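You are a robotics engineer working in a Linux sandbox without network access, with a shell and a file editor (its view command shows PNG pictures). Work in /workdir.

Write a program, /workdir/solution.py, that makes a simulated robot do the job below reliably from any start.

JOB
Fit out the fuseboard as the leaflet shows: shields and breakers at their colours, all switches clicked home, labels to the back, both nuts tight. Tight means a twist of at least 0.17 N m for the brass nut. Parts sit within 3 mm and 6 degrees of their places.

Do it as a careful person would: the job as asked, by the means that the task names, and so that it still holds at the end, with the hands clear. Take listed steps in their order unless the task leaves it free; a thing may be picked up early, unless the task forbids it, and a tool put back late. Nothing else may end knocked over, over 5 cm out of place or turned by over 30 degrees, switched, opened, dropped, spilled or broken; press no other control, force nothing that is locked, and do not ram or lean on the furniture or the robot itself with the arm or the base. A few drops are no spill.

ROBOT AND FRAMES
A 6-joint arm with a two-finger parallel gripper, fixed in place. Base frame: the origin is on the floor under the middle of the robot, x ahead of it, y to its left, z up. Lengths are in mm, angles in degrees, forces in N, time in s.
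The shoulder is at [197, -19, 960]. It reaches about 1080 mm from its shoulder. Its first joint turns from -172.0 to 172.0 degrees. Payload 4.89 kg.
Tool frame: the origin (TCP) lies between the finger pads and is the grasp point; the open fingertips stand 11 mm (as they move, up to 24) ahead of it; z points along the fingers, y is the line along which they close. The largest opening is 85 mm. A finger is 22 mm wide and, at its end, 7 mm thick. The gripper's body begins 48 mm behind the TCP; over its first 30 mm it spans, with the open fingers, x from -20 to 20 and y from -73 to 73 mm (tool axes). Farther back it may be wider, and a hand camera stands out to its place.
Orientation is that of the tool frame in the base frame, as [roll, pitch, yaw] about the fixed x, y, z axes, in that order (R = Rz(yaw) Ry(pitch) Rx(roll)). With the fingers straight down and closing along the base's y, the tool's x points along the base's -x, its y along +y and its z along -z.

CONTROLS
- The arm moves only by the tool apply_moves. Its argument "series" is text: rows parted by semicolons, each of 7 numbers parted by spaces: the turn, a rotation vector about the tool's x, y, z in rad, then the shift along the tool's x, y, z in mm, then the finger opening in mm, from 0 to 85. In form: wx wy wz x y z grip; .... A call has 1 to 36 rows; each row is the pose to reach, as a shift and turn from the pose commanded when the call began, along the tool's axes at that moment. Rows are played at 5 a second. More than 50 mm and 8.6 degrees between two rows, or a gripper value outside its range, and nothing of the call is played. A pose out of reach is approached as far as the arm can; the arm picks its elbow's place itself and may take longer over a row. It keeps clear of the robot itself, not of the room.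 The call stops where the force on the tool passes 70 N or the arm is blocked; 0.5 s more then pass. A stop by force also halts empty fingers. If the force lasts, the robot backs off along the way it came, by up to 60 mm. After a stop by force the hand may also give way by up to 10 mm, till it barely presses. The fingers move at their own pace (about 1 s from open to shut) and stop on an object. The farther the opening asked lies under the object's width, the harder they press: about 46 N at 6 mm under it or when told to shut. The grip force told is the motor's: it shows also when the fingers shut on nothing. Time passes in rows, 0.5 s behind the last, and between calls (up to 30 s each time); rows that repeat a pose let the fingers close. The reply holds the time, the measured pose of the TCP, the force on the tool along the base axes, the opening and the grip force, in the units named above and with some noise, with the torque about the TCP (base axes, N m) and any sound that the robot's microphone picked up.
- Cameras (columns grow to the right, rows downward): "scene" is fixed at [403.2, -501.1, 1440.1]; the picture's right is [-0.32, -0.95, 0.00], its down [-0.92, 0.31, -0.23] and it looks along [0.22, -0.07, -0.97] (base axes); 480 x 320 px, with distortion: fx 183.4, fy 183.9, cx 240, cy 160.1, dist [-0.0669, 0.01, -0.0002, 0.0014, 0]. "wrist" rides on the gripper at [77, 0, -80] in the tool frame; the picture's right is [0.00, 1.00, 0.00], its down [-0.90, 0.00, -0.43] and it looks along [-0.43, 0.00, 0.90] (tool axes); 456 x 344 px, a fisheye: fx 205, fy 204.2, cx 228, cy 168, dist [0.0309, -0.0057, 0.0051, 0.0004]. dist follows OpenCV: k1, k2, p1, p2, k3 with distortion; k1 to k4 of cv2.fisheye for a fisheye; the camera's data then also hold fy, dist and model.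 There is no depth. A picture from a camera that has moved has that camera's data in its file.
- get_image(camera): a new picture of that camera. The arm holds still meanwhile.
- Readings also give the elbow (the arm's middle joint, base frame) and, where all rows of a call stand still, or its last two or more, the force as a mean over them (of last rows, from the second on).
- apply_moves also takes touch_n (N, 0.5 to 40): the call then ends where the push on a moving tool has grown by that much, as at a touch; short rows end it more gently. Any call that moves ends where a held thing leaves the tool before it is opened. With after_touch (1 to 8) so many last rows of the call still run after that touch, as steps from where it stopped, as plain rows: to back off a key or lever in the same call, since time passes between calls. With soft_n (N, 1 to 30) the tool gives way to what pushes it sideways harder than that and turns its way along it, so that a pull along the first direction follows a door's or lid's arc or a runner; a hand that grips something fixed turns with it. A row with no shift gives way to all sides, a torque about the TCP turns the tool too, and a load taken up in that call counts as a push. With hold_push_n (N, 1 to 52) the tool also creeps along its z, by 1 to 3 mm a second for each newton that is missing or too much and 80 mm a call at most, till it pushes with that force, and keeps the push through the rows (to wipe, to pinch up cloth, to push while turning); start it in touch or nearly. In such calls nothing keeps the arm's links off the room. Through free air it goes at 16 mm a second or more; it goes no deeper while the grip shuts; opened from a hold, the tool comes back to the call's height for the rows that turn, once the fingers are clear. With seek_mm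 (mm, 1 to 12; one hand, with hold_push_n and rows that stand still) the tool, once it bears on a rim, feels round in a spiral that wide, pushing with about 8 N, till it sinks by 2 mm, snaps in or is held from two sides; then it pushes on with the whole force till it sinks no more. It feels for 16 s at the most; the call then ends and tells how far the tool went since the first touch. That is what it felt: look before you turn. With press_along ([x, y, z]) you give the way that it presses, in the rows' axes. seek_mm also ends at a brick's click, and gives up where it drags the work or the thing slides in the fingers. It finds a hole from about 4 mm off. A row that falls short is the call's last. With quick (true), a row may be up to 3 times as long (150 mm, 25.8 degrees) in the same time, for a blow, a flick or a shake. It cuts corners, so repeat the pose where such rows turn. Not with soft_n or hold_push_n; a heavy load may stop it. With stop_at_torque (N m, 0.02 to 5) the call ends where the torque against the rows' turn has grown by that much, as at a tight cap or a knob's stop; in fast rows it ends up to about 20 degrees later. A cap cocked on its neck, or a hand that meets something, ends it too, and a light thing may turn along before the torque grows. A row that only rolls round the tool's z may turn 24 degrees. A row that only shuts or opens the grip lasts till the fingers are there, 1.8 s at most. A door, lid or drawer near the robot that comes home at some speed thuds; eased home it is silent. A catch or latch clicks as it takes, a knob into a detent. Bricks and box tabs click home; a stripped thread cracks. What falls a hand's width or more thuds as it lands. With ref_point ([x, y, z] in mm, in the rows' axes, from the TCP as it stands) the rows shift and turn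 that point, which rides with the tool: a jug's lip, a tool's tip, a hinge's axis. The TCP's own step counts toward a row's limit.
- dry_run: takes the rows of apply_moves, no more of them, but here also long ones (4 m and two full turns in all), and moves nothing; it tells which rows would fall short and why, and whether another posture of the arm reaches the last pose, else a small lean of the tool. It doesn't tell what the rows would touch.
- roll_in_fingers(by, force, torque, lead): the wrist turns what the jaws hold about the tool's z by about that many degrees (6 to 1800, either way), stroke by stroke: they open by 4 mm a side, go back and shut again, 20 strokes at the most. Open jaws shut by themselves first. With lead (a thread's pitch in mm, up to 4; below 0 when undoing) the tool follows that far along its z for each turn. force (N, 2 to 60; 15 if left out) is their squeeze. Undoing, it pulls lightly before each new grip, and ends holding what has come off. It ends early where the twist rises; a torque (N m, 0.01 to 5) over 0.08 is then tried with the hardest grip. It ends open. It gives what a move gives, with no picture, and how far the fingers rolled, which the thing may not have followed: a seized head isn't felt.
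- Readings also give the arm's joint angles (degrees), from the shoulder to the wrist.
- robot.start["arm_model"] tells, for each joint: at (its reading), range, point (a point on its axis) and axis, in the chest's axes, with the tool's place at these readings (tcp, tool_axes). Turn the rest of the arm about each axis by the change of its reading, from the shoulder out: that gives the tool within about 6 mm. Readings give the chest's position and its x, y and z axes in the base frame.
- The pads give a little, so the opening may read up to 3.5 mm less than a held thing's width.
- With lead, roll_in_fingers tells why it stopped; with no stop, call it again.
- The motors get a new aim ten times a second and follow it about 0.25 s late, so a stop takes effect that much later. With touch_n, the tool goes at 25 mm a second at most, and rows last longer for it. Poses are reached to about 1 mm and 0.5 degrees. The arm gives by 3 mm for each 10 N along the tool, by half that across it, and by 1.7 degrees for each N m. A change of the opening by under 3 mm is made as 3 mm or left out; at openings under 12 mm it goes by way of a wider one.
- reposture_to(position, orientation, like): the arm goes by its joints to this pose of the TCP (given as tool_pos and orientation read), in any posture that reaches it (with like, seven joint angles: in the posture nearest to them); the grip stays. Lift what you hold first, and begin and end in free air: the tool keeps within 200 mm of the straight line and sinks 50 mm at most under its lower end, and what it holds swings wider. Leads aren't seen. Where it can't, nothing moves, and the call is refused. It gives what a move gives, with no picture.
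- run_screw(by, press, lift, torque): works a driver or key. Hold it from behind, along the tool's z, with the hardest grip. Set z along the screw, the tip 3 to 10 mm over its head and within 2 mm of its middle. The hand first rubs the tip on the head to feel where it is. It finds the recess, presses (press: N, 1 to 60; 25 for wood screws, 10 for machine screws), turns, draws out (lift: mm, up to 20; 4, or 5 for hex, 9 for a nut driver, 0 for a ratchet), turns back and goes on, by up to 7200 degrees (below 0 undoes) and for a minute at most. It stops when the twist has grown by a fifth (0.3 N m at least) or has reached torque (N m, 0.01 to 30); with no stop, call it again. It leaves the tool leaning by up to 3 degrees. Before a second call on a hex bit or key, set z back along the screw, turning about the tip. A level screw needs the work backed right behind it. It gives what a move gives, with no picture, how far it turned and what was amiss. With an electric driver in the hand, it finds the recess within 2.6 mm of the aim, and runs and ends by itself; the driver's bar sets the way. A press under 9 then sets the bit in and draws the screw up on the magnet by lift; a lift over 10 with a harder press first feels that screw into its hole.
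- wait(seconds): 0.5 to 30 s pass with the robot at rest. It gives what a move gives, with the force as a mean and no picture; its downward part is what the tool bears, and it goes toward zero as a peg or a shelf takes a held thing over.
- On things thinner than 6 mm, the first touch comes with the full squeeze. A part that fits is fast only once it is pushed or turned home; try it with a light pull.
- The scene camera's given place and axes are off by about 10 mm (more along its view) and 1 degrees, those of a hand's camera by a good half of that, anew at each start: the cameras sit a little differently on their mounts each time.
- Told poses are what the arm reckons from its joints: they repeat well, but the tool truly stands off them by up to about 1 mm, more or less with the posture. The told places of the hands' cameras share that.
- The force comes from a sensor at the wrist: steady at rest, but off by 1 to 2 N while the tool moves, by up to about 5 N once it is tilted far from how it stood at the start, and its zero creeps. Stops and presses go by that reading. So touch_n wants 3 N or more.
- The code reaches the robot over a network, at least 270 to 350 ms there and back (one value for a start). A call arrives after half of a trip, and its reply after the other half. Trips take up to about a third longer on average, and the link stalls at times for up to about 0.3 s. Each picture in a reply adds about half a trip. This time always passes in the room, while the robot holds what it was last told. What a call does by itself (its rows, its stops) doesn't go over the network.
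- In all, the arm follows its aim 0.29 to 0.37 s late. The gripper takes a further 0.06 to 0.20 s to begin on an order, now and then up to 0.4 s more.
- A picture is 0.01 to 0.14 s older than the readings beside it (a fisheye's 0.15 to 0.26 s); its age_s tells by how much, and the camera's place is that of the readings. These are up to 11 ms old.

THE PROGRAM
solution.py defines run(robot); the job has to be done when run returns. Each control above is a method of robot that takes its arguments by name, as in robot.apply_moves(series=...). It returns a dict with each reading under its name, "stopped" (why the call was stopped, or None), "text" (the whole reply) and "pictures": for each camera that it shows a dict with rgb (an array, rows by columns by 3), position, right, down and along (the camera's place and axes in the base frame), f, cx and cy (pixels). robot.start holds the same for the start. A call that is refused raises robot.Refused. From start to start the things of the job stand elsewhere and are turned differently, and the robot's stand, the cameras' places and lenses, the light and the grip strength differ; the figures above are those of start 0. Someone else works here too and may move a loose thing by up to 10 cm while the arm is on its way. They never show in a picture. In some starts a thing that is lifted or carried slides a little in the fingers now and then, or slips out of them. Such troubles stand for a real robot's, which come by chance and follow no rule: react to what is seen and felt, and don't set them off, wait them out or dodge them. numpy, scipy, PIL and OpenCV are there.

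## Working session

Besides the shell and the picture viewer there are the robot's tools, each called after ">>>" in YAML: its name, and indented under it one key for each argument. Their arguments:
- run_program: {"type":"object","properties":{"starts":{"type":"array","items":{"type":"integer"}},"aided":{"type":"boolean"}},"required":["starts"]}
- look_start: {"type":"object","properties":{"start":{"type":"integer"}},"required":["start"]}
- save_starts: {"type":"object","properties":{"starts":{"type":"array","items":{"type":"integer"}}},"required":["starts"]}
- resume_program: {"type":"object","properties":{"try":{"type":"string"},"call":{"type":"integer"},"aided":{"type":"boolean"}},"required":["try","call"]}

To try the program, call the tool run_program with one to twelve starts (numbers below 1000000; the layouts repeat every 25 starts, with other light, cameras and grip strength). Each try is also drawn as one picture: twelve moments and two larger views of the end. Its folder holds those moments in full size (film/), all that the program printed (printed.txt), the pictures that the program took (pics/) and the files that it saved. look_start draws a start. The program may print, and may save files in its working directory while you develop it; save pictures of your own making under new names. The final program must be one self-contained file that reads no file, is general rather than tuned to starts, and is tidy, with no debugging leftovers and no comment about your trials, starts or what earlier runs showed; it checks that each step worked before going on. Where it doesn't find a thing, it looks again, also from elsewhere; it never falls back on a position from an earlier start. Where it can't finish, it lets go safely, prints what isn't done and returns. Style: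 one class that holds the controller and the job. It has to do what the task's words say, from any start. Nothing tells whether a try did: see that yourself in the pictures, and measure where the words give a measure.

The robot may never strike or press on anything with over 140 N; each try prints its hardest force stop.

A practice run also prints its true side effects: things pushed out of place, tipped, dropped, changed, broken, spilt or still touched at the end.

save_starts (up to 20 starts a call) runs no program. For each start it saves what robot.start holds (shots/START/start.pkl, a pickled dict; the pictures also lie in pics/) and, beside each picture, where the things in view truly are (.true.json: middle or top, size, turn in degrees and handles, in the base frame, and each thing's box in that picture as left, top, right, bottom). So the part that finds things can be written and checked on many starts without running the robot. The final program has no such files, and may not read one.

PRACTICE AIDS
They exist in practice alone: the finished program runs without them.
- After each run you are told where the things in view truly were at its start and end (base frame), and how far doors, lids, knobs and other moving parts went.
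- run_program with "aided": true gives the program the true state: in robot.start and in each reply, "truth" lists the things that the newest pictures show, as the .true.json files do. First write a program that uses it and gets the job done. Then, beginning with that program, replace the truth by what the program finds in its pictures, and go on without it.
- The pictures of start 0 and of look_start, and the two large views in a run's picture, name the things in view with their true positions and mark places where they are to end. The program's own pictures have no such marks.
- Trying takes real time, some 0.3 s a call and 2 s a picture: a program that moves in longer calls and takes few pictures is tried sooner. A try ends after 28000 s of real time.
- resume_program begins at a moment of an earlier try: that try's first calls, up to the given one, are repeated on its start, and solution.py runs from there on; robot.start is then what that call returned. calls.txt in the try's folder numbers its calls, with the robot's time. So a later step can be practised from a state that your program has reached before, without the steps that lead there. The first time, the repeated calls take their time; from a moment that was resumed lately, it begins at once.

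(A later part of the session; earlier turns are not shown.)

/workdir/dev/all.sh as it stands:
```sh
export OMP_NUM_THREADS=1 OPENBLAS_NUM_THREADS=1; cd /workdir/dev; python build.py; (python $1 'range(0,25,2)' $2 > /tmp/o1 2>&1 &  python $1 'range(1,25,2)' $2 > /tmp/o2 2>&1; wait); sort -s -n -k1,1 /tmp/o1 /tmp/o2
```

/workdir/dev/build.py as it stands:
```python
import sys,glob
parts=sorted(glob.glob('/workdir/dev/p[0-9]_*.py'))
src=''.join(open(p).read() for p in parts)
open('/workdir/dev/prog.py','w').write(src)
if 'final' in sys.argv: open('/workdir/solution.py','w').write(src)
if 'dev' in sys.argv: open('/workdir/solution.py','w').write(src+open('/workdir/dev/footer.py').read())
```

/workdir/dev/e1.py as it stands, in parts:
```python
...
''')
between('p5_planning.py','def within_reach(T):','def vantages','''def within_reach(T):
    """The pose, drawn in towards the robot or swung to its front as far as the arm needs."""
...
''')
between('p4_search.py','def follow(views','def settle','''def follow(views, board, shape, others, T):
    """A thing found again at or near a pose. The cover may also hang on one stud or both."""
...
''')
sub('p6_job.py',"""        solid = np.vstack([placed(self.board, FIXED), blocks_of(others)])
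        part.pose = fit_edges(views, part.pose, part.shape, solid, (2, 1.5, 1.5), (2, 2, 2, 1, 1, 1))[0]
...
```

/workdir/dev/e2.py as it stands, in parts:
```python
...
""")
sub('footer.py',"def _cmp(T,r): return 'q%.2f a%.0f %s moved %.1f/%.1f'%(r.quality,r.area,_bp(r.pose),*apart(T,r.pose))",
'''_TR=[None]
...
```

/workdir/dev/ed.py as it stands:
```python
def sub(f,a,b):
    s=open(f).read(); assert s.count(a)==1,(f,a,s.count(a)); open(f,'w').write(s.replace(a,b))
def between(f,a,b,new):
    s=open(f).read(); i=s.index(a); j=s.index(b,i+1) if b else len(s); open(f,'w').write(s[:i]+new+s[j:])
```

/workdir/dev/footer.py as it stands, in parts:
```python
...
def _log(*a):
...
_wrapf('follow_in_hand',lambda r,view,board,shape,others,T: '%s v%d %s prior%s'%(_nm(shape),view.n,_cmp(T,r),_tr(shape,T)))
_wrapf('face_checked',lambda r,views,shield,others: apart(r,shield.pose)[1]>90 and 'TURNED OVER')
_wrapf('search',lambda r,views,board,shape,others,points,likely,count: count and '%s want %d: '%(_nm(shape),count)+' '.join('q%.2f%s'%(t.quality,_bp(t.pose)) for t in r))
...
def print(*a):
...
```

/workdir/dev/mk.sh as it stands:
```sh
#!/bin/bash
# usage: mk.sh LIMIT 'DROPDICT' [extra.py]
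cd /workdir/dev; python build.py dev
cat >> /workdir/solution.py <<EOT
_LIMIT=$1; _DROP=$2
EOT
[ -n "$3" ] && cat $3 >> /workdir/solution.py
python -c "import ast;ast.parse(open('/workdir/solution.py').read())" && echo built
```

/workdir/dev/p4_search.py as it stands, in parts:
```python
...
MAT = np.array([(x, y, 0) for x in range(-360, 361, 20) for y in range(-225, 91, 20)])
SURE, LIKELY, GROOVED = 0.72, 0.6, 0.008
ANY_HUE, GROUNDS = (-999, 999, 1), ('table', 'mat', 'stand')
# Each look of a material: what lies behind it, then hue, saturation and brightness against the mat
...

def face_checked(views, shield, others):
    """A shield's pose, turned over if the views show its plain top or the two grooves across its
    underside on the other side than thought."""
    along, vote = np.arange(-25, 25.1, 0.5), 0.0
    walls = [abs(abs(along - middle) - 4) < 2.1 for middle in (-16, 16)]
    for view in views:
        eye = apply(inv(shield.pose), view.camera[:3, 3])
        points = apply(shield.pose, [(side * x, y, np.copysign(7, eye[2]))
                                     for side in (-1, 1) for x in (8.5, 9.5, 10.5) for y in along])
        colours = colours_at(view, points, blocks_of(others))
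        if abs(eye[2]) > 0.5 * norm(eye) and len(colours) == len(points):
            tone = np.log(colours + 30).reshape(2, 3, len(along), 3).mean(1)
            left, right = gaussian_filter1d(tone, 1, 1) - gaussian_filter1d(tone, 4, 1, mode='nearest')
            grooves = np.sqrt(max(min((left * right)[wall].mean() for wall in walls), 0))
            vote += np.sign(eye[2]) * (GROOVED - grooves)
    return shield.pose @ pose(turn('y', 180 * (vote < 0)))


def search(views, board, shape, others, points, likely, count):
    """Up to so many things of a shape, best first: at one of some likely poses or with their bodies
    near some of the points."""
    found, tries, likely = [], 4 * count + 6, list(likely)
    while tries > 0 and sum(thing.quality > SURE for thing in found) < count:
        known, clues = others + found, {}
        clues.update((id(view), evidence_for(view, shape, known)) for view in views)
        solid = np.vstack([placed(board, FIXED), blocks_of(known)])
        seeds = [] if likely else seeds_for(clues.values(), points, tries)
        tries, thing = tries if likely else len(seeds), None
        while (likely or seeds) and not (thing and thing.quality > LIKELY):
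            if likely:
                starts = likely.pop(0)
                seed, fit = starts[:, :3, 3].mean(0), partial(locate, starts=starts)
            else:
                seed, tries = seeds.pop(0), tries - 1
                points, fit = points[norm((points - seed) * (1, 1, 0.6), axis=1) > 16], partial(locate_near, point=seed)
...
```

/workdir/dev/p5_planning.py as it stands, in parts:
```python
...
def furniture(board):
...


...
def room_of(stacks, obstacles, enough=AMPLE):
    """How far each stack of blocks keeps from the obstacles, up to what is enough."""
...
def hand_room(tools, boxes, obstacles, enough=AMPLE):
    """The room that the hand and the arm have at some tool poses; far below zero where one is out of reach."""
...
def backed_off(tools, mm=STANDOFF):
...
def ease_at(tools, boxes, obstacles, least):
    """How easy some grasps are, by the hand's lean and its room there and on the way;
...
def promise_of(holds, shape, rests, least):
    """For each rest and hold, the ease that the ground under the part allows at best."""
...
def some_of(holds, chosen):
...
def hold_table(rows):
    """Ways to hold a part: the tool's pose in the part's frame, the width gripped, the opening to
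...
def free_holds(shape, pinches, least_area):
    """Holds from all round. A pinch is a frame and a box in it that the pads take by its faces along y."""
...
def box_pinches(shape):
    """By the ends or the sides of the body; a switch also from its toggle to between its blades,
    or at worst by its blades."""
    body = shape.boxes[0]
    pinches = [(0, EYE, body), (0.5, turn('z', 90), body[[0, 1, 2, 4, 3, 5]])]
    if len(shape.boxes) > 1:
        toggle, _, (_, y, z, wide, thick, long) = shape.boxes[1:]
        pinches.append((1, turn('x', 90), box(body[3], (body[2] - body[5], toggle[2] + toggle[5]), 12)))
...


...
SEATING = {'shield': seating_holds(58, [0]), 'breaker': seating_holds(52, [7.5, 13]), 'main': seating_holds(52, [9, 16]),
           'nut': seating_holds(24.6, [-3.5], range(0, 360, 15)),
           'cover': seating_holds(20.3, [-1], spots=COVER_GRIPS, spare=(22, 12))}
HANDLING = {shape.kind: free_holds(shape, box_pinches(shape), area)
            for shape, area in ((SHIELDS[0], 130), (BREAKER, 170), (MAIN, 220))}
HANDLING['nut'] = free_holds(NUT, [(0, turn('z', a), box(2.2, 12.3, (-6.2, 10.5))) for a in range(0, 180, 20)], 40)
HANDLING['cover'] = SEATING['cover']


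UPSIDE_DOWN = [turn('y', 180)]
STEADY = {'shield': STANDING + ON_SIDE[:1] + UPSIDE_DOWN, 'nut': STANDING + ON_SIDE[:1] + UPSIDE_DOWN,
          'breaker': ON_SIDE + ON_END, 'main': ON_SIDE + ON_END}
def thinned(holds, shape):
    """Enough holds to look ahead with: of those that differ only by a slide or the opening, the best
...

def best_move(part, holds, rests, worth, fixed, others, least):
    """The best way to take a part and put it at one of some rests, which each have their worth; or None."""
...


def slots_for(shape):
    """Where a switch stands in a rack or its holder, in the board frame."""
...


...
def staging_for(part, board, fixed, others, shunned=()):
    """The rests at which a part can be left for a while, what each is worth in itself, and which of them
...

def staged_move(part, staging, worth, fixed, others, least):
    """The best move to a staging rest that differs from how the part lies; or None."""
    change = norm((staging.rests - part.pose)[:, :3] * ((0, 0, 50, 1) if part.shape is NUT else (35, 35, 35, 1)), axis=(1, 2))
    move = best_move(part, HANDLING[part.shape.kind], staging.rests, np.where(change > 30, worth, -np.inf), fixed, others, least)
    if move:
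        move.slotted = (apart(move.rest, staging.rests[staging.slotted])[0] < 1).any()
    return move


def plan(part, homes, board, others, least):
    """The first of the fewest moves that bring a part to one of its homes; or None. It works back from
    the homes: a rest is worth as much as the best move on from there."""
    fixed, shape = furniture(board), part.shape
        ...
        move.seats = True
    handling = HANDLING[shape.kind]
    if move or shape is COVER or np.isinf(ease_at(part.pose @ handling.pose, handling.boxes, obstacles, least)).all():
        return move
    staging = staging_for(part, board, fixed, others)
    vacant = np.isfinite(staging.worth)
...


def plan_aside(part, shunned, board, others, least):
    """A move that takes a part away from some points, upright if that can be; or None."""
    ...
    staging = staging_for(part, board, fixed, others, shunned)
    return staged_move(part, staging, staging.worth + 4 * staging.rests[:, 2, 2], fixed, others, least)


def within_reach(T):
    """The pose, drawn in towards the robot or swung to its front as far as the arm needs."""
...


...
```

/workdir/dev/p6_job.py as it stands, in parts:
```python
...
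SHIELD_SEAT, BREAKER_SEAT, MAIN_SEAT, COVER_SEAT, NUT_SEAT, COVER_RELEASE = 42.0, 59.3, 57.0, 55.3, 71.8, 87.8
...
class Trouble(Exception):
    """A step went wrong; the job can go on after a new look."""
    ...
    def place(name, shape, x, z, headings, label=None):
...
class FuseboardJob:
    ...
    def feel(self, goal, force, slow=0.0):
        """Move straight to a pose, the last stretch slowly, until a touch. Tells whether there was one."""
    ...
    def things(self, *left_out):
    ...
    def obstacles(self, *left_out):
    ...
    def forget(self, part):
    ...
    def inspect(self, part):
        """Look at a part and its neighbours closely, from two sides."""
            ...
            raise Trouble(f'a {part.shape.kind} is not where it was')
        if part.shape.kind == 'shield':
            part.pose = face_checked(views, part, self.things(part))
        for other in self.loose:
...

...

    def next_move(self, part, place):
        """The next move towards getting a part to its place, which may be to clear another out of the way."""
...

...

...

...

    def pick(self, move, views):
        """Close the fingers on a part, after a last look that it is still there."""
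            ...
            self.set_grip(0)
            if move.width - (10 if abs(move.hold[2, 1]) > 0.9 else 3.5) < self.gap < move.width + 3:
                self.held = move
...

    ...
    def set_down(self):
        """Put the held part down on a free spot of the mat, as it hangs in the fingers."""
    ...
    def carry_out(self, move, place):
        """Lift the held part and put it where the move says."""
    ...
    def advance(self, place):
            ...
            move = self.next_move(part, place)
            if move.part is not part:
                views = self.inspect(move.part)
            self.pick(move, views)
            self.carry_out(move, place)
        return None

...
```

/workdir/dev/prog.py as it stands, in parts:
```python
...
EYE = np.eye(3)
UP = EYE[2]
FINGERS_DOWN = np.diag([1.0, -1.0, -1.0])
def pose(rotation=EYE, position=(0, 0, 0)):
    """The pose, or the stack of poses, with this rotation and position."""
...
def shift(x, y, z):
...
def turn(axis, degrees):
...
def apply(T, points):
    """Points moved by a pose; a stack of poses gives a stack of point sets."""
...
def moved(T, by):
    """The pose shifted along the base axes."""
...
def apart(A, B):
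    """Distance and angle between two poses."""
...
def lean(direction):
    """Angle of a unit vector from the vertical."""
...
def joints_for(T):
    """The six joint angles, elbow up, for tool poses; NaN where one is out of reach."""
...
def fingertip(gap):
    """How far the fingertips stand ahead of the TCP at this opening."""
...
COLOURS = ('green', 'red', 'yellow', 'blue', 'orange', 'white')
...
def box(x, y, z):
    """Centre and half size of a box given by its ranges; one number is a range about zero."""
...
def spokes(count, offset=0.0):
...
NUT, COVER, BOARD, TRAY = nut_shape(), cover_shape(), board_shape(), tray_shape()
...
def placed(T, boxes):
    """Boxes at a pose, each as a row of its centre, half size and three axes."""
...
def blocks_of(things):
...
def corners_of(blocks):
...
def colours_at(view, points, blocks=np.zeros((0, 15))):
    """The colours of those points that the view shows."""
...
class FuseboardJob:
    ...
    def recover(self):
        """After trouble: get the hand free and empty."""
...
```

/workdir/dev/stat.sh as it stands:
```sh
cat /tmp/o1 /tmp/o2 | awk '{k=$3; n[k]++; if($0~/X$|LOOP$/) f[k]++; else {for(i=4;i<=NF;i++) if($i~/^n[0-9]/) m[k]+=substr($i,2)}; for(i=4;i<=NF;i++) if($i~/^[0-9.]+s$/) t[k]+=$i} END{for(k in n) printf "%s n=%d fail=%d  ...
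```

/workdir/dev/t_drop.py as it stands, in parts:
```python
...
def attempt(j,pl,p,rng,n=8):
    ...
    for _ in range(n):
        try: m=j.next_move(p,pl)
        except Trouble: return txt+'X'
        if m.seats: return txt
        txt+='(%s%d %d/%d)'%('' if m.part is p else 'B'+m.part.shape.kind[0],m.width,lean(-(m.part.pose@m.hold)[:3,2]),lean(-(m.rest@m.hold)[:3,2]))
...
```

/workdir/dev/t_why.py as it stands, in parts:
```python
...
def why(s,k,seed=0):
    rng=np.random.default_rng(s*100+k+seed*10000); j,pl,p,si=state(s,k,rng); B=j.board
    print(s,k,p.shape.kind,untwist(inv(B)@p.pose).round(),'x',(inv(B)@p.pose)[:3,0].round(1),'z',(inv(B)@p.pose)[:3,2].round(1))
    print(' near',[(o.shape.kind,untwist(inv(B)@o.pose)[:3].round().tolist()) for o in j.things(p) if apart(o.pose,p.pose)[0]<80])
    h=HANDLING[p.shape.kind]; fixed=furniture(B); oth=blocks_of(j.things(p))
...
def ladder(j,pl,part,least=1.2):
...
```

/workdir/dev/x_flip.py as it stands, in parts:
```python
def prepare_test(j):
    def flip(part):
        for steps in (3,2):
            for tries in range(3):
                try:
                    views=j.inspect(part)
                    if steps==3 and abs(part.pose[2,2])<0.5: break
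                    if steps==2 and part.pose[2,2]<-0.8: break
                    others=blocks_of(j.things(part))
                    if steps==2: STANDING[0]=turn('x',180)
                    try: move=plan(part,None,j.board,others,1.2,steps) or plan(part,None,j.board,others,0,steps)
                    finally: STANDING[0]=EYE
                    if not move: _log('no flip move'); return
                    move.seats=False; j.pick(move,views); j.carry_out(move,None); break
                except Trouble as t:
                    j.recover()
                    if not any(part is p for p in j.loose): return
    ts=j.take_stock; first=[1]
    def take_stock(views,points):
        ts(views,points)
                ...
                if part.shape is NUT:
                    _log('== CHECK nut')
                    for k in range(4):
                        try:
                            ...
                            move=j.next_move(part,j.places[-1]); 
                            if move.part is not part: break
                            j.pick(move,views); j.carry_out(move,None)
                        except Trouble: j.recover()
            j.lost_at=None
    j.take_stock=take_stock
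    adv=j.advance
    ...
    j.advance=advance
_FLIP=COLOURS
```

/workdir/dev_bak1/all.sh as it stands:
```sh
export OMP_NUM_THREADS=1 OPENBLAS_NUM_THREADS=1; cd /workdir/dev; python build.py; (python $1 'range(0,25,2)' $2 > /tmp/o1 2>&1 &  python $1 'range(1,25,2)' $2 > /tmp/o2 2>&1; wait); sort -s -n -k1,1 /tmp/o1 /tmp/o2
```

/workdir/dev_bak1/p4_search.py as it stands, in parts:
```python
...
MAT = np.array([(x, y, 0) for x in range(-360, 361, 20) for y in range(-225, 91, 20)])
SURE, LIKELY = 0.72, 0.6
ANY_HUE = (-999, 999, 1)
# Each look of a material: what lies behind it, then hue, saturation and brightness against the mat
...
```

```bash
cd /workdir/dev; python - <<'EOF'
from ed import *
f='p5_planning.py'
sub(f,'''    """By the ends or the sides of the body; a switch also from its toggle to between its blades,
    or at worst by its blades."""''','''    """By the ends or the sides of the body. A shield also by its faces; a switch from its toggle to
    between its blades, or at worst by its blades."""''')
sub(f,"    if len(shape.boxes) > 1:\n        toggle","    if shape.kind == 'shield':\n        pinches.append((1, turn('x', 90), body[[0, 1, 2, 3, 5, 4]]))\n    else:\n        toggle")
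sub(f,"for a in range(0, 180, 20)], 40)","for a in range(0, 180, 30)]\n                             + [(2, turn('x', 90), box(7, 10.5, 7))], 40)")
sub(f,'''def within_reach''','''def skew_grasp(part, obstacles):
    """A hold from above across a part's corners, for closing on it to turn it square to the fingers; or None."""
    corners, rows = corners_of(placed(part.pose, part.shape.boxes)).reshape(-1, 3), []
    middle = apply(part.pose, part.shape.boxes[0, :3])
    for heading, tilt, depth in itertools.product(range(0, 360, 10), (0, -20, 20), (-2, 4)):
        axes = turn('z', heading) @ FINGERS_DOWN @ turn('y', tilt)
        across = (corners - middle) @ axes[:, 1]
        width = min(np.ptp(across), 77.0)
        tool = pose(axes, middle) @ shift(0, across.min() + width / 2, depth - fingertip(width))
        rows.append((inv(part.pose) @ tool, width, width + 8, depth / 4 - width / 10))
    holds = hold_table(rows)
    value = holds.merit + ease_at(part.pose @ holds.pose, holds.boxes, np.vstack([obstacles, blocks_of([part])]), 0.5)
    k = value.argmax()
    if np.isinf(value[k]):
        return None
    return Record(part=part, rest=part.pose, hold=holds.pose[k], width=holds.width[k], opening=holds.opening[k],
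                  boxes=holds.boxes[k])


def within_reach''')
f='p4_search.py'
between(f,'def face_checked(','def search(','''def grooves_on(view, T, side, blocks):
    """How plainly a broad face of a shield shows the underside's two grooves; about 1 at the limit."""
    along = np.arange(-25, 25.1, 0.5)
    points = apply(T, [(half * x, y, 7 * side) for half in (-1, 1) for x in (8.5, 9.5, 10.5) for y in along])
    colours = colours_at(view, points, blocks)
    if len(colours) < len(points):
        return 1.0
    tone = np.log(colours + 30).reshape(2, 3, len(along), 3).mean(1)
    left, right = gaussian_filter1d(tone, 1, 1) - gaussian_filter1d(tone, 4, 1, mode='nearest')
    weaker = min((left * right)[abs(abs(along - middle) - 4) < 2.1].mean() for middle in (-16, 16))
    return np.sqrt(max(weaker, 0)) / 0.008


def hole_in(view, T, side, blocks):
    """How plainly an end of a nut shows the threaded hole; about 1 at the limit."""
    disc = np.vstack([radius * spokes(12) for radius in (1, 2.5, 4, 5.5)])
    colours = colours_at(view, apply(T, np.vstack([disc + (2.15 + side * z) * UP for z in (8.35, 12.65)])), blocks)
    if len(colours) < 2 * len(disc):
        return 1.0
    dark, bright = np.percentile(colours[:, :2].sum(1) + 20, (4, 75))
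    return np.log(bright / dark) / 0.45


def face_checked(views, thing, others):
    """The pose of a shield or a nut, turned over if the views show its underside where its top was
    thought to be or the reverse. Of the poses that look alike, it is the one whose x axis points lowest."""
    T, middle, vote = thing.pose, shift(*thing.shape.boxes[0, :3]), 0.0
    for view in views:
        eye = apply(inv(T), view.camera[:3, 3])
        if abs(eye[2]) > 0.6 * norm(eye):
            underside = (hole_in if thing.shape is NUT else grooves_on)(view, T, np.sign(eye[2]), blocks_of(others))
            vote += np.sign(eye[2]) * (1 - underside)
    if vote < 0:
        T = T @ middle @ pose(turn('y', 180)) @ inv(middle)
    twins = T @ pose(turn('z', np.arange(0, 360, 5 if thing.shape is NUT else 180)[:, None]))
    return twins[twins[:, 2, 0].argmin()]


''')
sub(f,"SURE, LIKELY, GROOVED = 0.72, 0.6, 0.008\n","SURE, LIKELY = 0.72, 0.6\n")
f='p6_job.py'
sub(f,"        if part.shape.kind == 'shield':\n            part.pose = face","        if part.shape.kind in ('shield', 'nut'):\n            part.pose = face")
between(f,'    def next_move(','    def pick(','''    def move_aside(self, other, part, place, least):
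        """A move that takes another part away from a part and its place; or None."""
        shunned = (part.pose[:3, 3], apply(self.board, place.homes[0, :3, 3]))
        return plan_aside(other, shunned, self.board, blocks_of(self.things(other)), least)

    def next_move(self, part, place):
        """The next move towards getting a part to its place, which may be to clear another out of the way; or None."""
        homes = self.board @ shift(0, 0, COVER_RELEASE - COVER_SEAT if part.shape is COVER else 0) @ place.homes
        nearness = [min(apart(part.pose, other.pose)[0], apart(homes[0], other.pose)[0]) for other in self.loose]
        neighbours = [self.loose[k] for k in np.argsort(nearness)
                      if self.loose[k] is not part and nearness[k] < 100 + part.shape.boxes[0, 3]]
        for least in (1.2, 0.0, -1.5):
            move = plan(part, homes, self.board, blocks_of(self.things(part)), least)
            for other in neighbours:
                move = move or (plan(part, homes, self.board, blocks_of(self.things(part, other)), least)
                                and self.move_aside(other, part, place, least))
            if move:
                return move
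        part.failed = []
        return next(filter(None, (self.move_aside(other, part, place, 0.0) for other in neighbours)), None)

    def straighten(self, part, views):
        """Turn a part that offers no grasp, by closing the fingers across its corners."""
        move = skew_grasp(part, self.obstacles(part))
        if move is None:
            self.forget(part)
            raise Trouble(f'no grasp for a {part.shape.kind}')
        self.pick(move, views)
        self.feel(moved(self.aim, 30 * UP), 18)
        self.set_down()

''')
sub(f,'''            if move.part is not part:
                views = self.inspect(move.part)
            self.pick(move, views)
            self.carry_out(move, place)
''','''            if move and move.part is not part:
                part, blocked, views = move.part, part, self.inspect(move.part)
                move = self.move_aside(part, blocked, place, 1.2) or self.move_aside(part, blocked, place, -1.5)
            if move is None:
                return self.straighten(part, views)
            self.pick(move, views)
            self.carry_out(move, place)
''')
sub('t_drop.py',"        try: m=j.next_move(p,pl)\n        except Trouble: return txt+'X'\n","""        if p.shape.kind in ('shield','nut'): p.pose=face_checked([],p,[])
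        m=j.next_move(p,pl)
        if m is None: return txt+('SKEW' if skew_grasp(p,j.obstacles(p)) else 'X')
""")
sub('t_plan2.py',"            try: m=j.next_move(p,pl)\n            except Trouble: txt+='X'; break\n","            if p.shape.kind in ('shield','nut'): p.pose=face_checked([],p,[])\n            m=j.next_move(p,pl)\n            if not m: txt+='X'; break\n")
sub('t_why.py',"B=j.board\n    print(s,k","B=j.board\n    if p.shape.kind in ('shield','nut'): p.pose=face_checked([],p,[])\n    print(s,k")
sub('footer.py',"apart(r,shield.pose)[1]>90 and","r[:3,2]@shield.pose[:3,2]<0 and")
EOF
time bash all.sh t_drop.py '(0,1,3,5,6,8,10,11,12,14,15)' | grep "X$\|LOOP$\|Error\|SKEW\| n[4-9]" | cut -c1-130 | head -70; bash stat.sh
```

```text
3 3 shield st1 [-220. -124.    7.] 5.0s n4 (58 0/0)(58 0/0)(58 59/29)(58 30/60)
3 14 nut st2 [-183.    2.   12.] 2.1s n1 (Bn24 3/0)X
4 5 shield st1 [-145. -166.   20.] 17.0s n8 (58 0/0)(58 0/0)(58 0/0)(58 0/0)(58 0/0)(58 0/0)(58 0/0)(58 0/0)LOOP
5 1 shield st1 [-247.  -27.    7.] 6.2s n4 (Bn24 3/0)(26 0/0)(58 29/60)(58 29/60)
7 0 shield st1 [-370.   15.    8.] 13.4s n8 (58 0/0)(58 0/0)(58 0/0)(58 0/0)(58 0/0)(58 0/0)(58 0/0)(58 0/0)LOOP
10 15 nut st3 [-15.  80.  13.] 0.6s n0 X
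12 12 main st5 [-45.  78.  26.] 0.2s n0 X
15 15 nut st2 [-59.  67.  12.] 0.6s n0 X
19 1 shield st1 [-193. -128.    8.] 13.0s n8 (58 0/0)(58 0/0)(58 0/0)(58 0/0)(58 0/0)(58 0/0)(58 0/0)(58 0/0)LOOP
23 5 shield st1 [-203. -176.    7.] 15.7s n8 (26 0/0)(58 0/0)(58 0/0)(58 0/0)(58 0/0)(58 0/0)(58 0/0)(58 0/0)LOOP
nut n=48 fail=3 moves=1.64 t=4.2
main n=24 fail=1 moves=1.52 t=0.5
breaker n=98 fail=0 moves=1.43 t=0.4
shield n=100 fail=4 moves=1.48 t=1.5
real	3m46.596s
user	6m42.360s
sys	0m7.060s
```

```bash
cd /workdir/dev; cat > t_tmp.py <<'EOF'
from t_why import *
for a in ((4,5),(19,1),(23,5)):
    j,pl,p=why(*a); rng=np.random.default_rng(0); B=j.board
    for i in range(3):
        p.pose=face_checked([],p,[]); m=j.next_move(p,pl); T=inv(B)@m.rest
        print('  ->',T[:3,3].round(),T[:3,0].round(1),T[:3,2].round(1),m.width,lean(-(p.pose@m.hold)[:3,2]).round())
        if m.seats: break
        p.pose=m.rest
    ladder(j,pl,p)
for a in ((3,14),(10,15),(12,12),(15,15)): why(*a)
EOF
python t_tmp.py | grep -v "fixed\|lift"
```

```text
4 5 shield [-145. -166.   20.   74.  164.    0.] x [-0.7  0.7 -0. ] z [ 0.  0. -1.]
 near []
  all 1.2 180 [26. 58.] [ 0. 15. 30. 45.]
  all -1.5 336 [26. 58.] [ 0. 15. 30. 45. 60.]
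  -> [-318. -195.    7.] [-1.  -0.3 -0. ] [ 0.  0. -1.] 58.0 0.0
  -> [-318. -195.    7.] [ 0.3 -1.  -0. ] [-0.  0. -1.] 58.0 0.0
  -> [-318. -195.    7.] [-1.  -0.3 -0. ] [ 0.  0. -1.] 58.0 0.0
  spots [[-318.0, -195.0, 7.0], [-282.0, -159.0, 7.0], [-330.0, -135.0, 7.0], [-246.0, -195.0, 7.0], [-294.0, -99.0, 7.0], [-100.0, -52.0, 47.0], [0.0, -52.0, 47.0], [100.0, -52.0, 47.0]] vacant [[24, 24, 24], [24, 24, 24], [24, 24, 24], [24, 24, 24], [24, 24, 24], [4, 8, 4], [2, 6, 2], [24, 24, 24]] 0
  onward 4 ready [150   0   0] [144   0   0] 0 False
  onward 20 ready [150 133   0] [144 110   0] 0 True
  onward 53 ready [150 158  36] [144 150  21] 0 True
19 1 shield [-193. -128.    8.   -5.  180.   -0.] x [-1.  -0.1 -0. ] z [ 0. -0. -1.]
 near [('shield', [-225.0, -168.0, 7.0])]
  all 1.2 56 [26. 58.] [ 0. 15. 30. 45.]
  all -1.5 151 [26. 58.] [ 0. 15. 30. 45.]
  -> [-234.  -87.    7.] [ 0.7 -0.7 -0. ] [-0.  0. -1.] 58.0 0.0
  -> [-234.  -87.    7.] [ 0.7 -0.7 -0. ] [-0.  0. -1.] 58.0 0.0
  -> [-234.  -87.    7.] [ 0.7 -0.7 -0. ] [-0.  0. -1.] 58.0 0.0
  spots [[-234.0, -87.0, 7.0], [-210.0, -15.0, 7.0], [234.0, 57.0, 7.0], [294.0, 57.0, 7.0], [-100.0, -52.0, 47.0], [0.0, -52.0, 47.0], [100.0, -52.0, 47.0]] vacant [[24, 24, 24], [24, 24, 24], [24, 24, 24], [24, 24, 24], [6, 10, 6], [24, 24, 24], [24, 24, 24]] 0
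  onward 4 ready [98  0  0] [86  0  0] 0 False
  onward 20 ready [136  73   0] [122  59   0] 0 True
  onward 53 ready [136 146  16] [122 134   3] 0 True
23 5 shield [-203. -176.    7.  149.  101.    0.] x [ 0.4  0.9 -0. ] z [ 0. -0. -1.]
 near []
  all 1.2 80 [26.] [ 0. 15. 30. 45. 60.]
  all -1.5 113 [26. 58.] [ 0. 15. 30. 45. 60.]
  -> [-294. -195.    7.] [-1. -0. -0.] [ 0. -0. -1.] 26.0 0.0
  -> [-294. -195.    7.] [ 0.3 -1.  -0. ] [-0.  0. -1.] 58.0 0.0
  -> [-294. -195.    7.] [-1. -0. -0.] [ 0. -0. -1.] 58.0 0.0
  spots [[-294.0, -195.0, 7.0], [-330.0, -159.0, 7.0], [-258.0, -159.0, 7.0], [-294.0, -123.0, 7.0], [-330.0, -87.0, 7.0], [-100.0, -52.0, 47.0], [-0.0, -52.0, 47.0], [100.0, -52.0, 47.0]] vacant [[24, 24, 24], [24, 24, 24], [24, 24, 24], [24, 24, 24], [24, 24, 24], [4, 8, 4], [2, 6, 2], [24, 24, 24]] 0
  onward 4 ready [150   0   0] [144   0   0] 0 False
  onward 20 ready [150 132   0] [144 112   0] 0 True
  onward 53 ready [150 158  35] [144 150  18] 0 True
3 14 nut [-183.    2.   12.  -37.   85.   37.] x [ 0.  0. -1.] z [0.7 0.7 0. ]
 near []
  all 1.2 0 [] []
  all -1.5 0 [] []
10 15 nut [-15.  80.  13. -40.  83.  40.] x [ 0.  0. -1.] z [0.6 0.8 0. ]
 near []
  all 1.2 0 [] []
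  all -1.5 0 [] []
12 12 main [-45.  78.  26. -67. -73.  73.] x [-0.1  1.   0. ] z [-1.  -0.1  0. ]
 near [('shield', [-38.0, -0.0, 42.0])]
  all 1.2 0 [] []
  all -1.5 0 [] []
15 15 nut [-59.  67.  12.  81.  60. -81.] x [-0. -0. -1.] z [-0.3 -1.   0. ]
 near [('shield', [-68.0, 0.0, 42.0]), ('shield', [-38.0, 0.0, 42.0])]
  all 1.2 0 [] []
  all -1.5 0 [] []
```

```bash
cd /workdir/dev; python - <<'EOF'
from ed import *
f='p5_planning.py'
between(f,'def best_move(','def slots_for','''def best_move(part, holds, rests, worth, fixed, others, least, twins=pose()[None]):
    """The best way to take a part and put it at one of some rests, which each have their worth; or None.
    The twins are the turns that leave the part looking the same."""
    lifted = placed(pose(EYE, np.outer((8, 18, 30), UP)) @ part.pose, part.shape.boxes)
    if not np.isfinite(worth).any() or room_of(lifted, others).min() < least - 4.5:
        return None
    obstacles, picks = np.vstack([fixed, others]), part.pose @ twins[:, None] @ holds.pose
    taking = holds.merit + np.array([ease_at(tools, holds.boxes, obstacles, least) for tools in picks])
    for tried in part.failed:
        mm, degrees = apart(tried, picks.reshape(-1, 4, 4))
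        taking.ravel()[(mm < 5) & (degrees < 20)] = -np.inf
    twin, free = np.nonzero(np.isfinite(taking))
    holds, picks = some_of(holds, free), picks[twin, free]
    mm, degrees = apart(part.pose, rests)
    merit = taking[twin, free] + (worth - mm / 250 - degrees / 45 * (part.shape is COVER))[:, None]
    hope = merit + promise_of(holds, part.shape, rests, least)
    order = np.argsort(-hope, axis=None)[:np.isfinite(hope).sum()]
    for batch in (order[:600], order[600:5000:5], order[5000::len(order) // 2000 + 1]):
        rest, hold = np.unravel_index(batch, hope.shape)
        puts = rests[rest] @ holds.pose[hold]
        wrist, before = joints_for(puts)[:, 5], joints_for(picks[hold])[:, 5]
        value = merit[rest, hold] + ease_at(puts, holds.boxes[hold], obstacles, least)
        if np.isfinite(value).any():
            k = np.nanargmax(value - (abs(wrist - before) + abs(wrist) / 2) / 150)
            grip, hold = inv(part.pose) @ picks[hold[k]], some_of(holds, hold[k])
            return Record(part=part, rest=puts[k] @ inv(grip), hold=grip, width=hold.width, opening=hold.opening,
                          boxes=hold.boxes, seats=False)
    return None


''')
between(f,'def staged_move(','def plan(','''def staged_move(part, staging, worth, fixed, others, least):
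    """The best move to a staging rest that differs from how the part lies; or None."""
    twins, holds = TWINS[part.shape.kind], HANDLING[part.shape.kind]
    change = norm((staging.rests[:, None] - part.pose @ twins)[..., :3, :] * (35, 35, 35, 1), axis=(2, 3)).min(1)
    wanted = np.isfinite(worth) & (change > 30)
    move = best_move(part, holds, staging.rests[wanted], worth[wanted], fixed, others, least, twins)
    if move:
        move.slotted = (apart(move.rest, staging.rests[staging.slotted])[0] < 1).any()
    return move


''')
sub(f,"UPSIDE_DOWN = [turn('y', 180)]\n","TWINS = {kind: pose(turn('z', np.arange(0, 360, step)[:, None]))\n         for kind, step in (('shield', 180), ('breaker', 360), ('main', 360), ('nut', 15))}\nUPSIDE_DOWN = [turn('y', 180)]\n")
between(f,"HANDLING['nut'] =","HANDLING['cover']","HANDLING['nut'] = free_holds(NUT, [(0, EYE, box(2.2, 12.3, (-6.2, 10.5))), (2, turn('x', 90), box(7, 10.5, 7))], 40)\n")
sub(f,"HANDLING['cover'] = SEATING['cover']\n","")
sub(f,'''    handling = HANDLING[shape.kind]
    if move or shape is COVER or np.isinf(ease_at(part.pose @ handling.pose, handling.boxes, obstacles, least)).all():
        return move
''','''    if move or shape is COVER:
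        return move
    handling = HANDLING[shape.kind]
    if all(np.isinf(ease_at(T @ handling.pose, handling.boxes, obstacles, least)).all() for T in part.pose @ TWINS[shape.kind]):
        return None
''')
f='p4_search.py'
sub(f,'''thought to be or the reverse. Of the poses that look alike, it is the one whose x axis points lowest."""''','''thought to be or the reverse."""''')
between(f,"    if vote < 0:\n","def search(","    return T @ middle @ pose(turn('y', 180 * (vote < 0))) @ inv(middle)\n\n\n")
EOF
python build.py; cat > t_tmp.py <<'EOF'
from t_why import *
for a in ((3,14),(10,15),(12,12),(15,15)):
    j,part,p=why(*a); part=p; obstacles=j.obstacles(p)
    corners = corners_of(placed(part.pose, part.shape.boxes)).reshape(-1, 3); middle = apply(part.pose, part.shape.boxes[0, :3]); rows=[]; key=[]
    for heading, tilt, roll, depth in itertools.product(range(0, 360, 10), range(-40,41,10), (0,-15,15,-30,30),(-2, 4)):
        axes = j.board[:3,:3]@turn('z', heading) @ FINGERS_DOWN @ turn('y', tilt)@turn('x',roll)
        across = (corners - middle) @ axes[:, 1]
        width = round(min(np.ptp(across), 77.0))
        tool = pose(axes, middle) @ shift(0, across.min() + width / 2, depth - fingertip(width))
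        rows.append((inv(part.pose) @ tool, width, width + 8, 0)); key.append((heading,tilt,roll,depth,width))
    h=hold_table(rows); T=p.pose@h.pose
    r=np.minimum.reduce([hand_room(backed_off(T,mm),h.boxes,obstacles) for mm in (0,22,65)])
    for k in np.argsort(-r)[:4]:
        per=[round(float(room_of(placed(T[k][None],b[None]),obstacles)[0])) for b in h.boxes[k]]
        print('   ',key[k],r[k].round(1),per)
EOF
python t_tmp.py | grep -v "fixed\|lift\|near"
```

```text
3 14 nut [-183.    2.   12.  -37.   85.   37.] x [ 0.  0. -1.] z [0.7 0.7 0. ]
  all 1.2 0 [] []
  all -1.5 0 [] []
    (10, 40, 0, -2, 30) 4.8 [5, 6, 6, 6, 5, 6, 6, 6, 6, 6, 6, 6, 6, 6]
    (180, -10, -15, -2, 35) 4.8 [6, 6, 6, 6, 5, 6, 6, 5, 6, 6, 6, 6, 6, 6]
    (0, 10, 15, -2, 35) 4.8 [5, 6, 6, 5, 6, 6, 6, 6, 6, 6, 6, 6, 6, 6]
    (190, -30, 0, -2, 30) 3.7 [4, 6, 6, 6, 4, 6, 6, 6, 6, 6, 6, 6, 6, 6]
10 15 nut [-15.  80.  13. -40.  83.  40.] x [ 0.  0. -1.] z [0.6 0.8 0. ]
  all 1.2 0 [] []
  all -1.5 0 [] []
    (250, 0, 15, -2, 34) 6.0 [6, 6, 6, 6, 6, 6, 6, 6, 6, 6, 6, 6, 6, 6]
    (250, 10, 0, -2, 29) 6.0 [6, 6, 6, 6, 6, 6, 6, 6, 6, 6, 6, 6, 6, 6]
    (290, 10, 0, -2, 29) 6.0 [6, 6, 6, 6, 6, 6, 6, 6, 6, 6, 6, 6, 6, 6]
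    (260, 0, 0, -2, 30) 6.0 [6, 6, 6, 6, 6, 6, 6, 6, 6, 6, 6, 6, 6, 6]
12 12 main [-45.  78.  26. -67. -73.  73.] x [-0.1  1.   0. ] z [-1.  -0.1  0. ]
  all 1.2 0 [] []
  all -1.5 0 [] []
    (280, 10, 0, -2, 74) 6.0 [6, 6, 6, 6, 6, 6, 6, 6, 6, 6, 6, 6, 6, 6]
    (280, 10, 0, 4, 74) 6.0 [6, 6, 6, 6, 6, 6, 6, 6, 6, 6, 6, 6, 6, 6]
    (260, 0, 0, 4, 75) 6.0 [6, 6, 6, 6, 6, 6, 6, 6, 6, 6, 6, 6, 6, 6]
    (260, 0, 0, -2, 75) 6.0 [6, 6, 6, 6, 6, 6, 6, 6, 6, 6, 6, 6, 6, 6]
15 15 nut [-59.  67.  12.  81.  60. -81.] x [-0. -0. -1.] z [-0.3 -1.   0. ]
  all 1.2 0 [] []
  all -1.5 0 [] []
    (270, 10, 0, -2, 28) 4.3 [4, 6, 6, 6, 4, 6, 6, 6, 6, 6, 6, 6, 6, 6]
    (270, 10, 0, 4, 28) 3.3 [3, 6, 6, 5, 3, 6, 6, 5, 6, 6, 6, 6, 6, 6]
    (270, 10, -15, -2, 33) 3.0 [5, 6, 6, 6, 3, 6, 5, 3, 4, 6, 6, 6, 6, 6]
    (270, 10, 15, -2, 34) 3.0 [3, 6, 5, 3, 5, 6, 6, 6, 4, 6, 6, 6, 6, 6]
```

```bash
cd /workdir/dev; python - <<'EOF'
from ed import *
f='p5_planning.py'
sub(f,"(0, -20, 20), (-2, 4))","range(-20, 21, 10), (-2, 4))")
sub(f,"np.vstack([obstacles, blocks_of([part])]), 0.5)\n    k = value.argmax()\n    if np.isinf(value[k]):\n        return None\n    return Record(part=part, rest=part.pose, hold=holds.pose[k], width=holds.width[k], opening=holds.opening[k],\n                  boxes=holds.boxes[k])",
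 "obstacles, 0.5)\n    if np.isinf(value).all():\n        return None\n    hold = some_of(holds, value.argmax())\n    return Record(part=part, rest=part.pose, hold=hold.pose, width=hold.width, narrowest=10.0, opening=hold.opening,\n                  boxes=hold.boxes)")
sub(f,"                          boxes=hold.boxes, seats=False)","                          narrowest=hold.width - (10 if abs(grip[2, 1]) > 0.9 else 3.5), boxes=hold.boxes, seats=False)")
f='p6_job.py'
sub(f,"if move.width - (10 if abs(move.hold[2, 1]) > 0.9 else 3.5) < self.gap < move.width + 3:","if move.narrowest < self.gap < move.width + 3:")
sub(f,"        self.pick(move, views)\n        self.feel(moved(self.aim, 30 * UP), 18)","        self.pick(move, views)\n        move.width = self.gap\n        self.feel(moved(self.aim, 30 * UP), 18)")
EOF
time bash all.sh t_drop.py '(0,1,3,5,6,8,10,11,12,14,15)' | grep "X$\|LOOP$\|Error\|SKEW\| n[4-9]" | cut -c1-130 | head -70; bash stat.sh; bash all.sh t_plan2.py | tr '\n' ';'
```

```text
10 15 nut st3 [-15.  80.  13.] 6.0s n0 SKEW
12 12 main st5 [-45.  78.  26.] 0.2s n0 SKEW
nut n=48 fail=0 moves=1.42 t=5.3
main n=24 fail=0 moves=1.46 t=0.5
breaker n=98 fail=0 moves=1.43 t=0.5
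shield n=100 fail=0 moves=1.48 t=1.2
0 3.6s;1 8.5s;2 0.6s;3 2.5s;4 3.1s;5 2.2s;6 2.5s orange breaker:?;7 1.1s;8 1.3s;9 3.4s red breaker:(BLOCKER b52 0/0)(BLOCKER b52 0/0)(43 30/30)(52 45/45);10 2.3s;11 1.7s;12 2.4s;13 1.9s;14 2.5s;15 0.9s;16 1.9s;17 2.6s;18 3.0s orange shield:(BLOCKER m52 24/45);19 1.1s;20 0.7s;21 1.6s;22 1.7s;23 2.4s;24 3.4s;
real	3m48.831s
user	7m10.438s
sys	0m2.240s
```

```bash
cd /workdir/dev; grep "pick" ../runs/020_start9/log.txt | grep -n breaker | head -8 | cut -c1-140; SEED=1 bash all.sh t_drop.py '(0,2,4,6,7,9,11,12,14,15)' | grep "X$\|LOOP$\|Error\|SKEW\| n[4-9]" | cut -c1-130 | head -70; bash stat.sh
```

```text
9: 425   pick breaker (286.3 -23.4 35.6|1 -1 1) w52/68 lean 1/0 -> (-98.0 -0.0 59.3|0 0 -0)
10: 476   pick breaker (258.7 -209.2 11.0|-25 -88 -27) w43/52 lean 28/30 -> (-246.0 -195.0 12.0|0 -90 -0)
11: 510   pick breaker (-245.5 -195.2 11.4|1 -92 1) w52/68 lean 47/45 -> (226.0 -143.5 35.8|0 -0 180)
12: 552   pick breaker (226.6 -143.5 35.1|1 -3 -179) w52/68 lean 2/0 -> (-68.0 0.0 59.3|0 0 -0)
13: 603   pick breaker (345.6 -22.6 36.3|0 0 -0) w52/68 lean 1/0 -> (-38.0 0.0 59.3|-0 0 0)
14: 654   pick breaker (346.7 -142.7 34.9|2 -2 0) w52/68 lean 2/0 -> (-8.0 -0.0 59.3|0 -0 0)
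15: 704   pick breaker (286.4 -142.6 35.8|1 -0 0) w52/68 lean 1/0 -> (22.0 -0.0 59.3|-0 0 -0)
16: 752   pick breaker (227.0 -23.6 34.0|0 -2 0) w52/68 lean 2/0 -> (52.0 -0.0 59.3|0 0 0)
0 15 nut st3 [-24.  67.  13.] 7.1s n0 SKEW
1 15 nut st3 [-57.  70.  12.] 6.9s n0 SKEW
nut n=48 fail=0 moves=1.27 t=4.6
main n=24 fail=0 moves=1.58 t=0.5
breaker n=99 fail=0 moves=1.36 t=0.4
shield n=75 fail=0 moves=1.39 t=1.2
```

```bash
cd /workdir/dev; python - <<'EOF'
from ed import *
f='p5_planning.py'
sub(f,"    return staged_move(part, staging, staging.worth + 4 * staging.rests[:, 2, 2], fixed, others, least)",
"    away = norm(staging.rests[:, None, :3, 3] - shunned, axis=2).min(1, initial=140)\n    return staged_move(part, staging, staging.worth + 4 * staging.rests[:, 2, 2] + away / 15, fixed, others, least)")
between('x_flip.py','    def flip(part):','    ts=j.take_stock','''    def flip(part):
        for tries in range(5):
            try:
                views=j.inspect(part); k=part.shape.kind
                if part.pose[2,2]<-0.8: return
                others=blocks_of(j.things(part)); fixed=furniture(j.board); st=staging_for(part,j.board,fixed,others)
                want=np.where((st.rests[:,2,2]<-0.9)&(st.rests[:,2,3]<j.board[2,3]+30),st.worth,-np.inf)
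                move=staged_move(part,st,want,fixed,others,1.2)
                if not move:
                    old=SEATING[k]; SEATING[k]=thinned(HANDLING[k],part.shape)
                    try: move=plan(part,st.rests[np.isfinite(want)],j.board,others,1.2)
                    finally: SEATING[k]=old
                if not move: _log('no flip move'); return
                move.seats=move.slotted=False; j.pick(move,views); j.carry_out(move,None)
            except Trouble as t:
                j.recover()
                if not any(part is p for p in j.loose): return
''')
sub('x_flip.py',"if move.part is not part: break","if not move or move.part is not part: break")
sub('x_flip.py',"            j.lost_at=None\n","            j.lost_at=None; j.loose=[p for p in j.loose if p.shape.kind!='shield']\n")
sub('x_flip.py',"                    _log('== CHECK nut')\n","                    _log('== CHECK nut'); part.pose=part.pose@shift(0,0,2.15)@pose(turn('y',180*(part.pose[2,2]<-0.8)))@shift(0,0,-2.15)\n")
sub('x_flip.py',"_FLIP=COLOURS","_FLIP=('white','red','green','orange')")
EOF
./mk.sh 2600 "{}" x_flip.py
```

```text
built
```

>>> run_program:
  starts: [15,16]
  aided: true

```text
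start 15: the program ran to its end; ended at 2428 s after 1081 calls; force stops 0; side effects: none; picture: runs/023_start15/film.png
truly, at the start (base frame, mm): green shield middle [656.0, -325.0, 758.0], turned -50.0 degrees; red shield middle [526.0, -408.0, 758.0], turned -135.0 degrees; yellow shield middle [499.0, -263.0, 758.0], turned -157.0 degrees; blue shield middle [563.0, -215.0, 755.0], turned 25.0 degrees; orange shield middle [587.0, -362.0, 758.0], turned 94.0 degrees; white shield middle [444.0, -291.0, 758.0], turned 66.0 degrees; cover frame middle [305.0, -506.0, 757.0], turned -135.0 degrees; green-labelled breaker middle [200.0, -805.0, 787.0], turned -135.0 degrees; red-labelled breaker middle [167.0, -691.0, 787.0], turned -138.0 degrees; yellow-labelled breaker middle [157.0, -847.0, 787.0], turned -135.0 degrees; blue-labelled breaker middle [72.0, -763.0, 787.0], turned -135.0 degrees; orange-labelled breaker middle [76.0, -637.0, 763.0], turned -41.0 degrees; white-labelled breaker middle [242.0, -763.0, 787.0], turned -135.0 degrees; main switch block middle [733.0, -378.0, 767.0], turned 45.0 degrees; brass nut middle [596.0, -451.0, 761.0], turned -135.0 degrees; brass nut middle [658.0, -467.0, 761.0], turned -39.0 degrees
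truly, at the end (base frame, mm): green shield middle [488.0, -551.0, 793.0], turned -135.0 degrees; red shield middle [467.0, -572.0, 793.0], turned 45.0 degrees; yellow shield middle [445.0, -593.0, 793.0], turned -135.0 degrees; blue shield middle [424.0, -614.0, 793.0], turned 45.0 degrees; orange shield middle [403.0, -635.0, 793.0], turned 45.0 degrees; white shield middle [382.0, -657.0, 793.0], turned -135.0 degrees; cover frame middle [305.0, -506.0, 757.0], turned -135.0 degrees; green-labelled breaker middle [200.0, -805.0, 787.0], turned -135.0 degrees; red-labelled breaker middle [167.0, -691.0, 787.0], turned -138.0 degrees; yellow-labelled breaker middle [157.0, -848.0, 787.0], turned -135.0 degrees; blue-labelled breaker middle [72.0, -763.0, 787.0], turned -135.0 degrees; orange-labelled breaker middle [76.0, -637.0, 763.0], turned -46.0 degrees; white-labelled breaker middle [242.0, -763.0, 787.0], turned -135.0 degrees; main switch block middle [734.0, -377.0, 766.0], turned 45.0 degrees; brass nut middle [361.0, -452.0, 761.0], turned 17.0 degrees; brass nut middle [515.0, -333.0, 761.0], turned -130.0 degrees
          ^^^^^^^^^^^^^^^^^^^^^^^^^^^^
RuntimeError: enough

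robot 2427 s, real 2426 s, cpu 147 s, 765 calls, 317 pics

start 16: the program ran to its end; ended at 2012 s after 879 calls; force stops 0; side effects: none; picture: runs/023_start16/film.png
truly, at the start (base frame, mm): green shield middle [717.0, -233.0, 757.0], turned 93.0 degrees; red shield middle [597.0, -338.0, 758.0], turned -135.0 degrees; yellow shield middle [572.0, -228.0, 758.0], turned -135.0 degrees; blue shield middle [640.0, -156.0, 757.0], turned 118.0 degrees; orange shield middle [646.0, -308.0, 758.0], turned -124.0 degrees; white shield middle [518.0, -274.0, 758.0], turned 50.0 degrees; cover frame middle [392.0, -430.0, 757.0], turned 50.0 degrees; green-labelled breaker middle [271.0, -734.0, 787.0], turned -135.0 degrees; red-labelled breaker middle [228.0, -607.0, 787.0], turned -135.0 degrees; yellow-labelled breaker middle [228.0, -777.0, 787.0], turned -135.0 degrees; blue-labelled breaker middle [176.0, -739.0, 763.0], turned -75.0 degrees; orange-labelled breaker middle [112.0, -595.0, 763.0], turned 123.0 degrees; white-labelled breaker middle [313.0, -692.0, 787.0], turned -135.0 degrees; main switch block middle [827.0, -332.0, 767.0], turned 45.0 degrees; brass nut middle [663.0, -409.0, 761.0], turned 104.0 degrees; brass nut middle [686.0, -472.0, 761.0], turned 14.0 degrees
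truly, at the end (base frame, mm): green shield middle [559.0, -480.0, 793.0], turned 45.0 degrees; red shield middle [538.0, -501.0, 793.0], turned -135.0 degrees; yellow shield middle [517.0, -523.0, 793.0], turned -135.0 degrees; blue shield middle [495.0, -544.0, 793.0], turned 45.0 degrees; orange shield middle [474.0, -565.0, 793.0], turned 45.0 degrees; white shield middle [453.0, -586.0, 793.0], turned 45.0 degrees; cover frame middle [392.0, -430.0, 757.0], turned 50.0 degrees; green-labelled breaker middle [271.0, -734.0, 787.0], turned -135.0 degrees; red-labelled breaker middle [228.0, -607.0, 787.0], turned -135.0 degrees; yellow-labelled breaker middle [228.0, -777.0, 787.0], turned -135.0 degrees; blue-labelled breaker middle [176.0, -739.0, 763.0], turned -79.0 degrees; orange-labelled breaker middle [112.0, -595.0, 763.0], turned 125.0 degrees; white-labelled breaker middle [313.0, -692.0, 787.0], turned -135.0 degrees; main switch block middle [828.0, -331.0, 767.0], turned 45.0 degrees; brass nut middle [662.0, -390.0, 761.0], turned -24.0 degrees; brass nut middle [433.0, -381.0, 761.0], turned -10.0 degrees
          ^^^^^^^^^^^^^^^^^^^^^^^^^^^^
RuntimeError: enough

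robot 2011 s, real 2018 s, cpu 115 s, 620 calls, 260 pics
```

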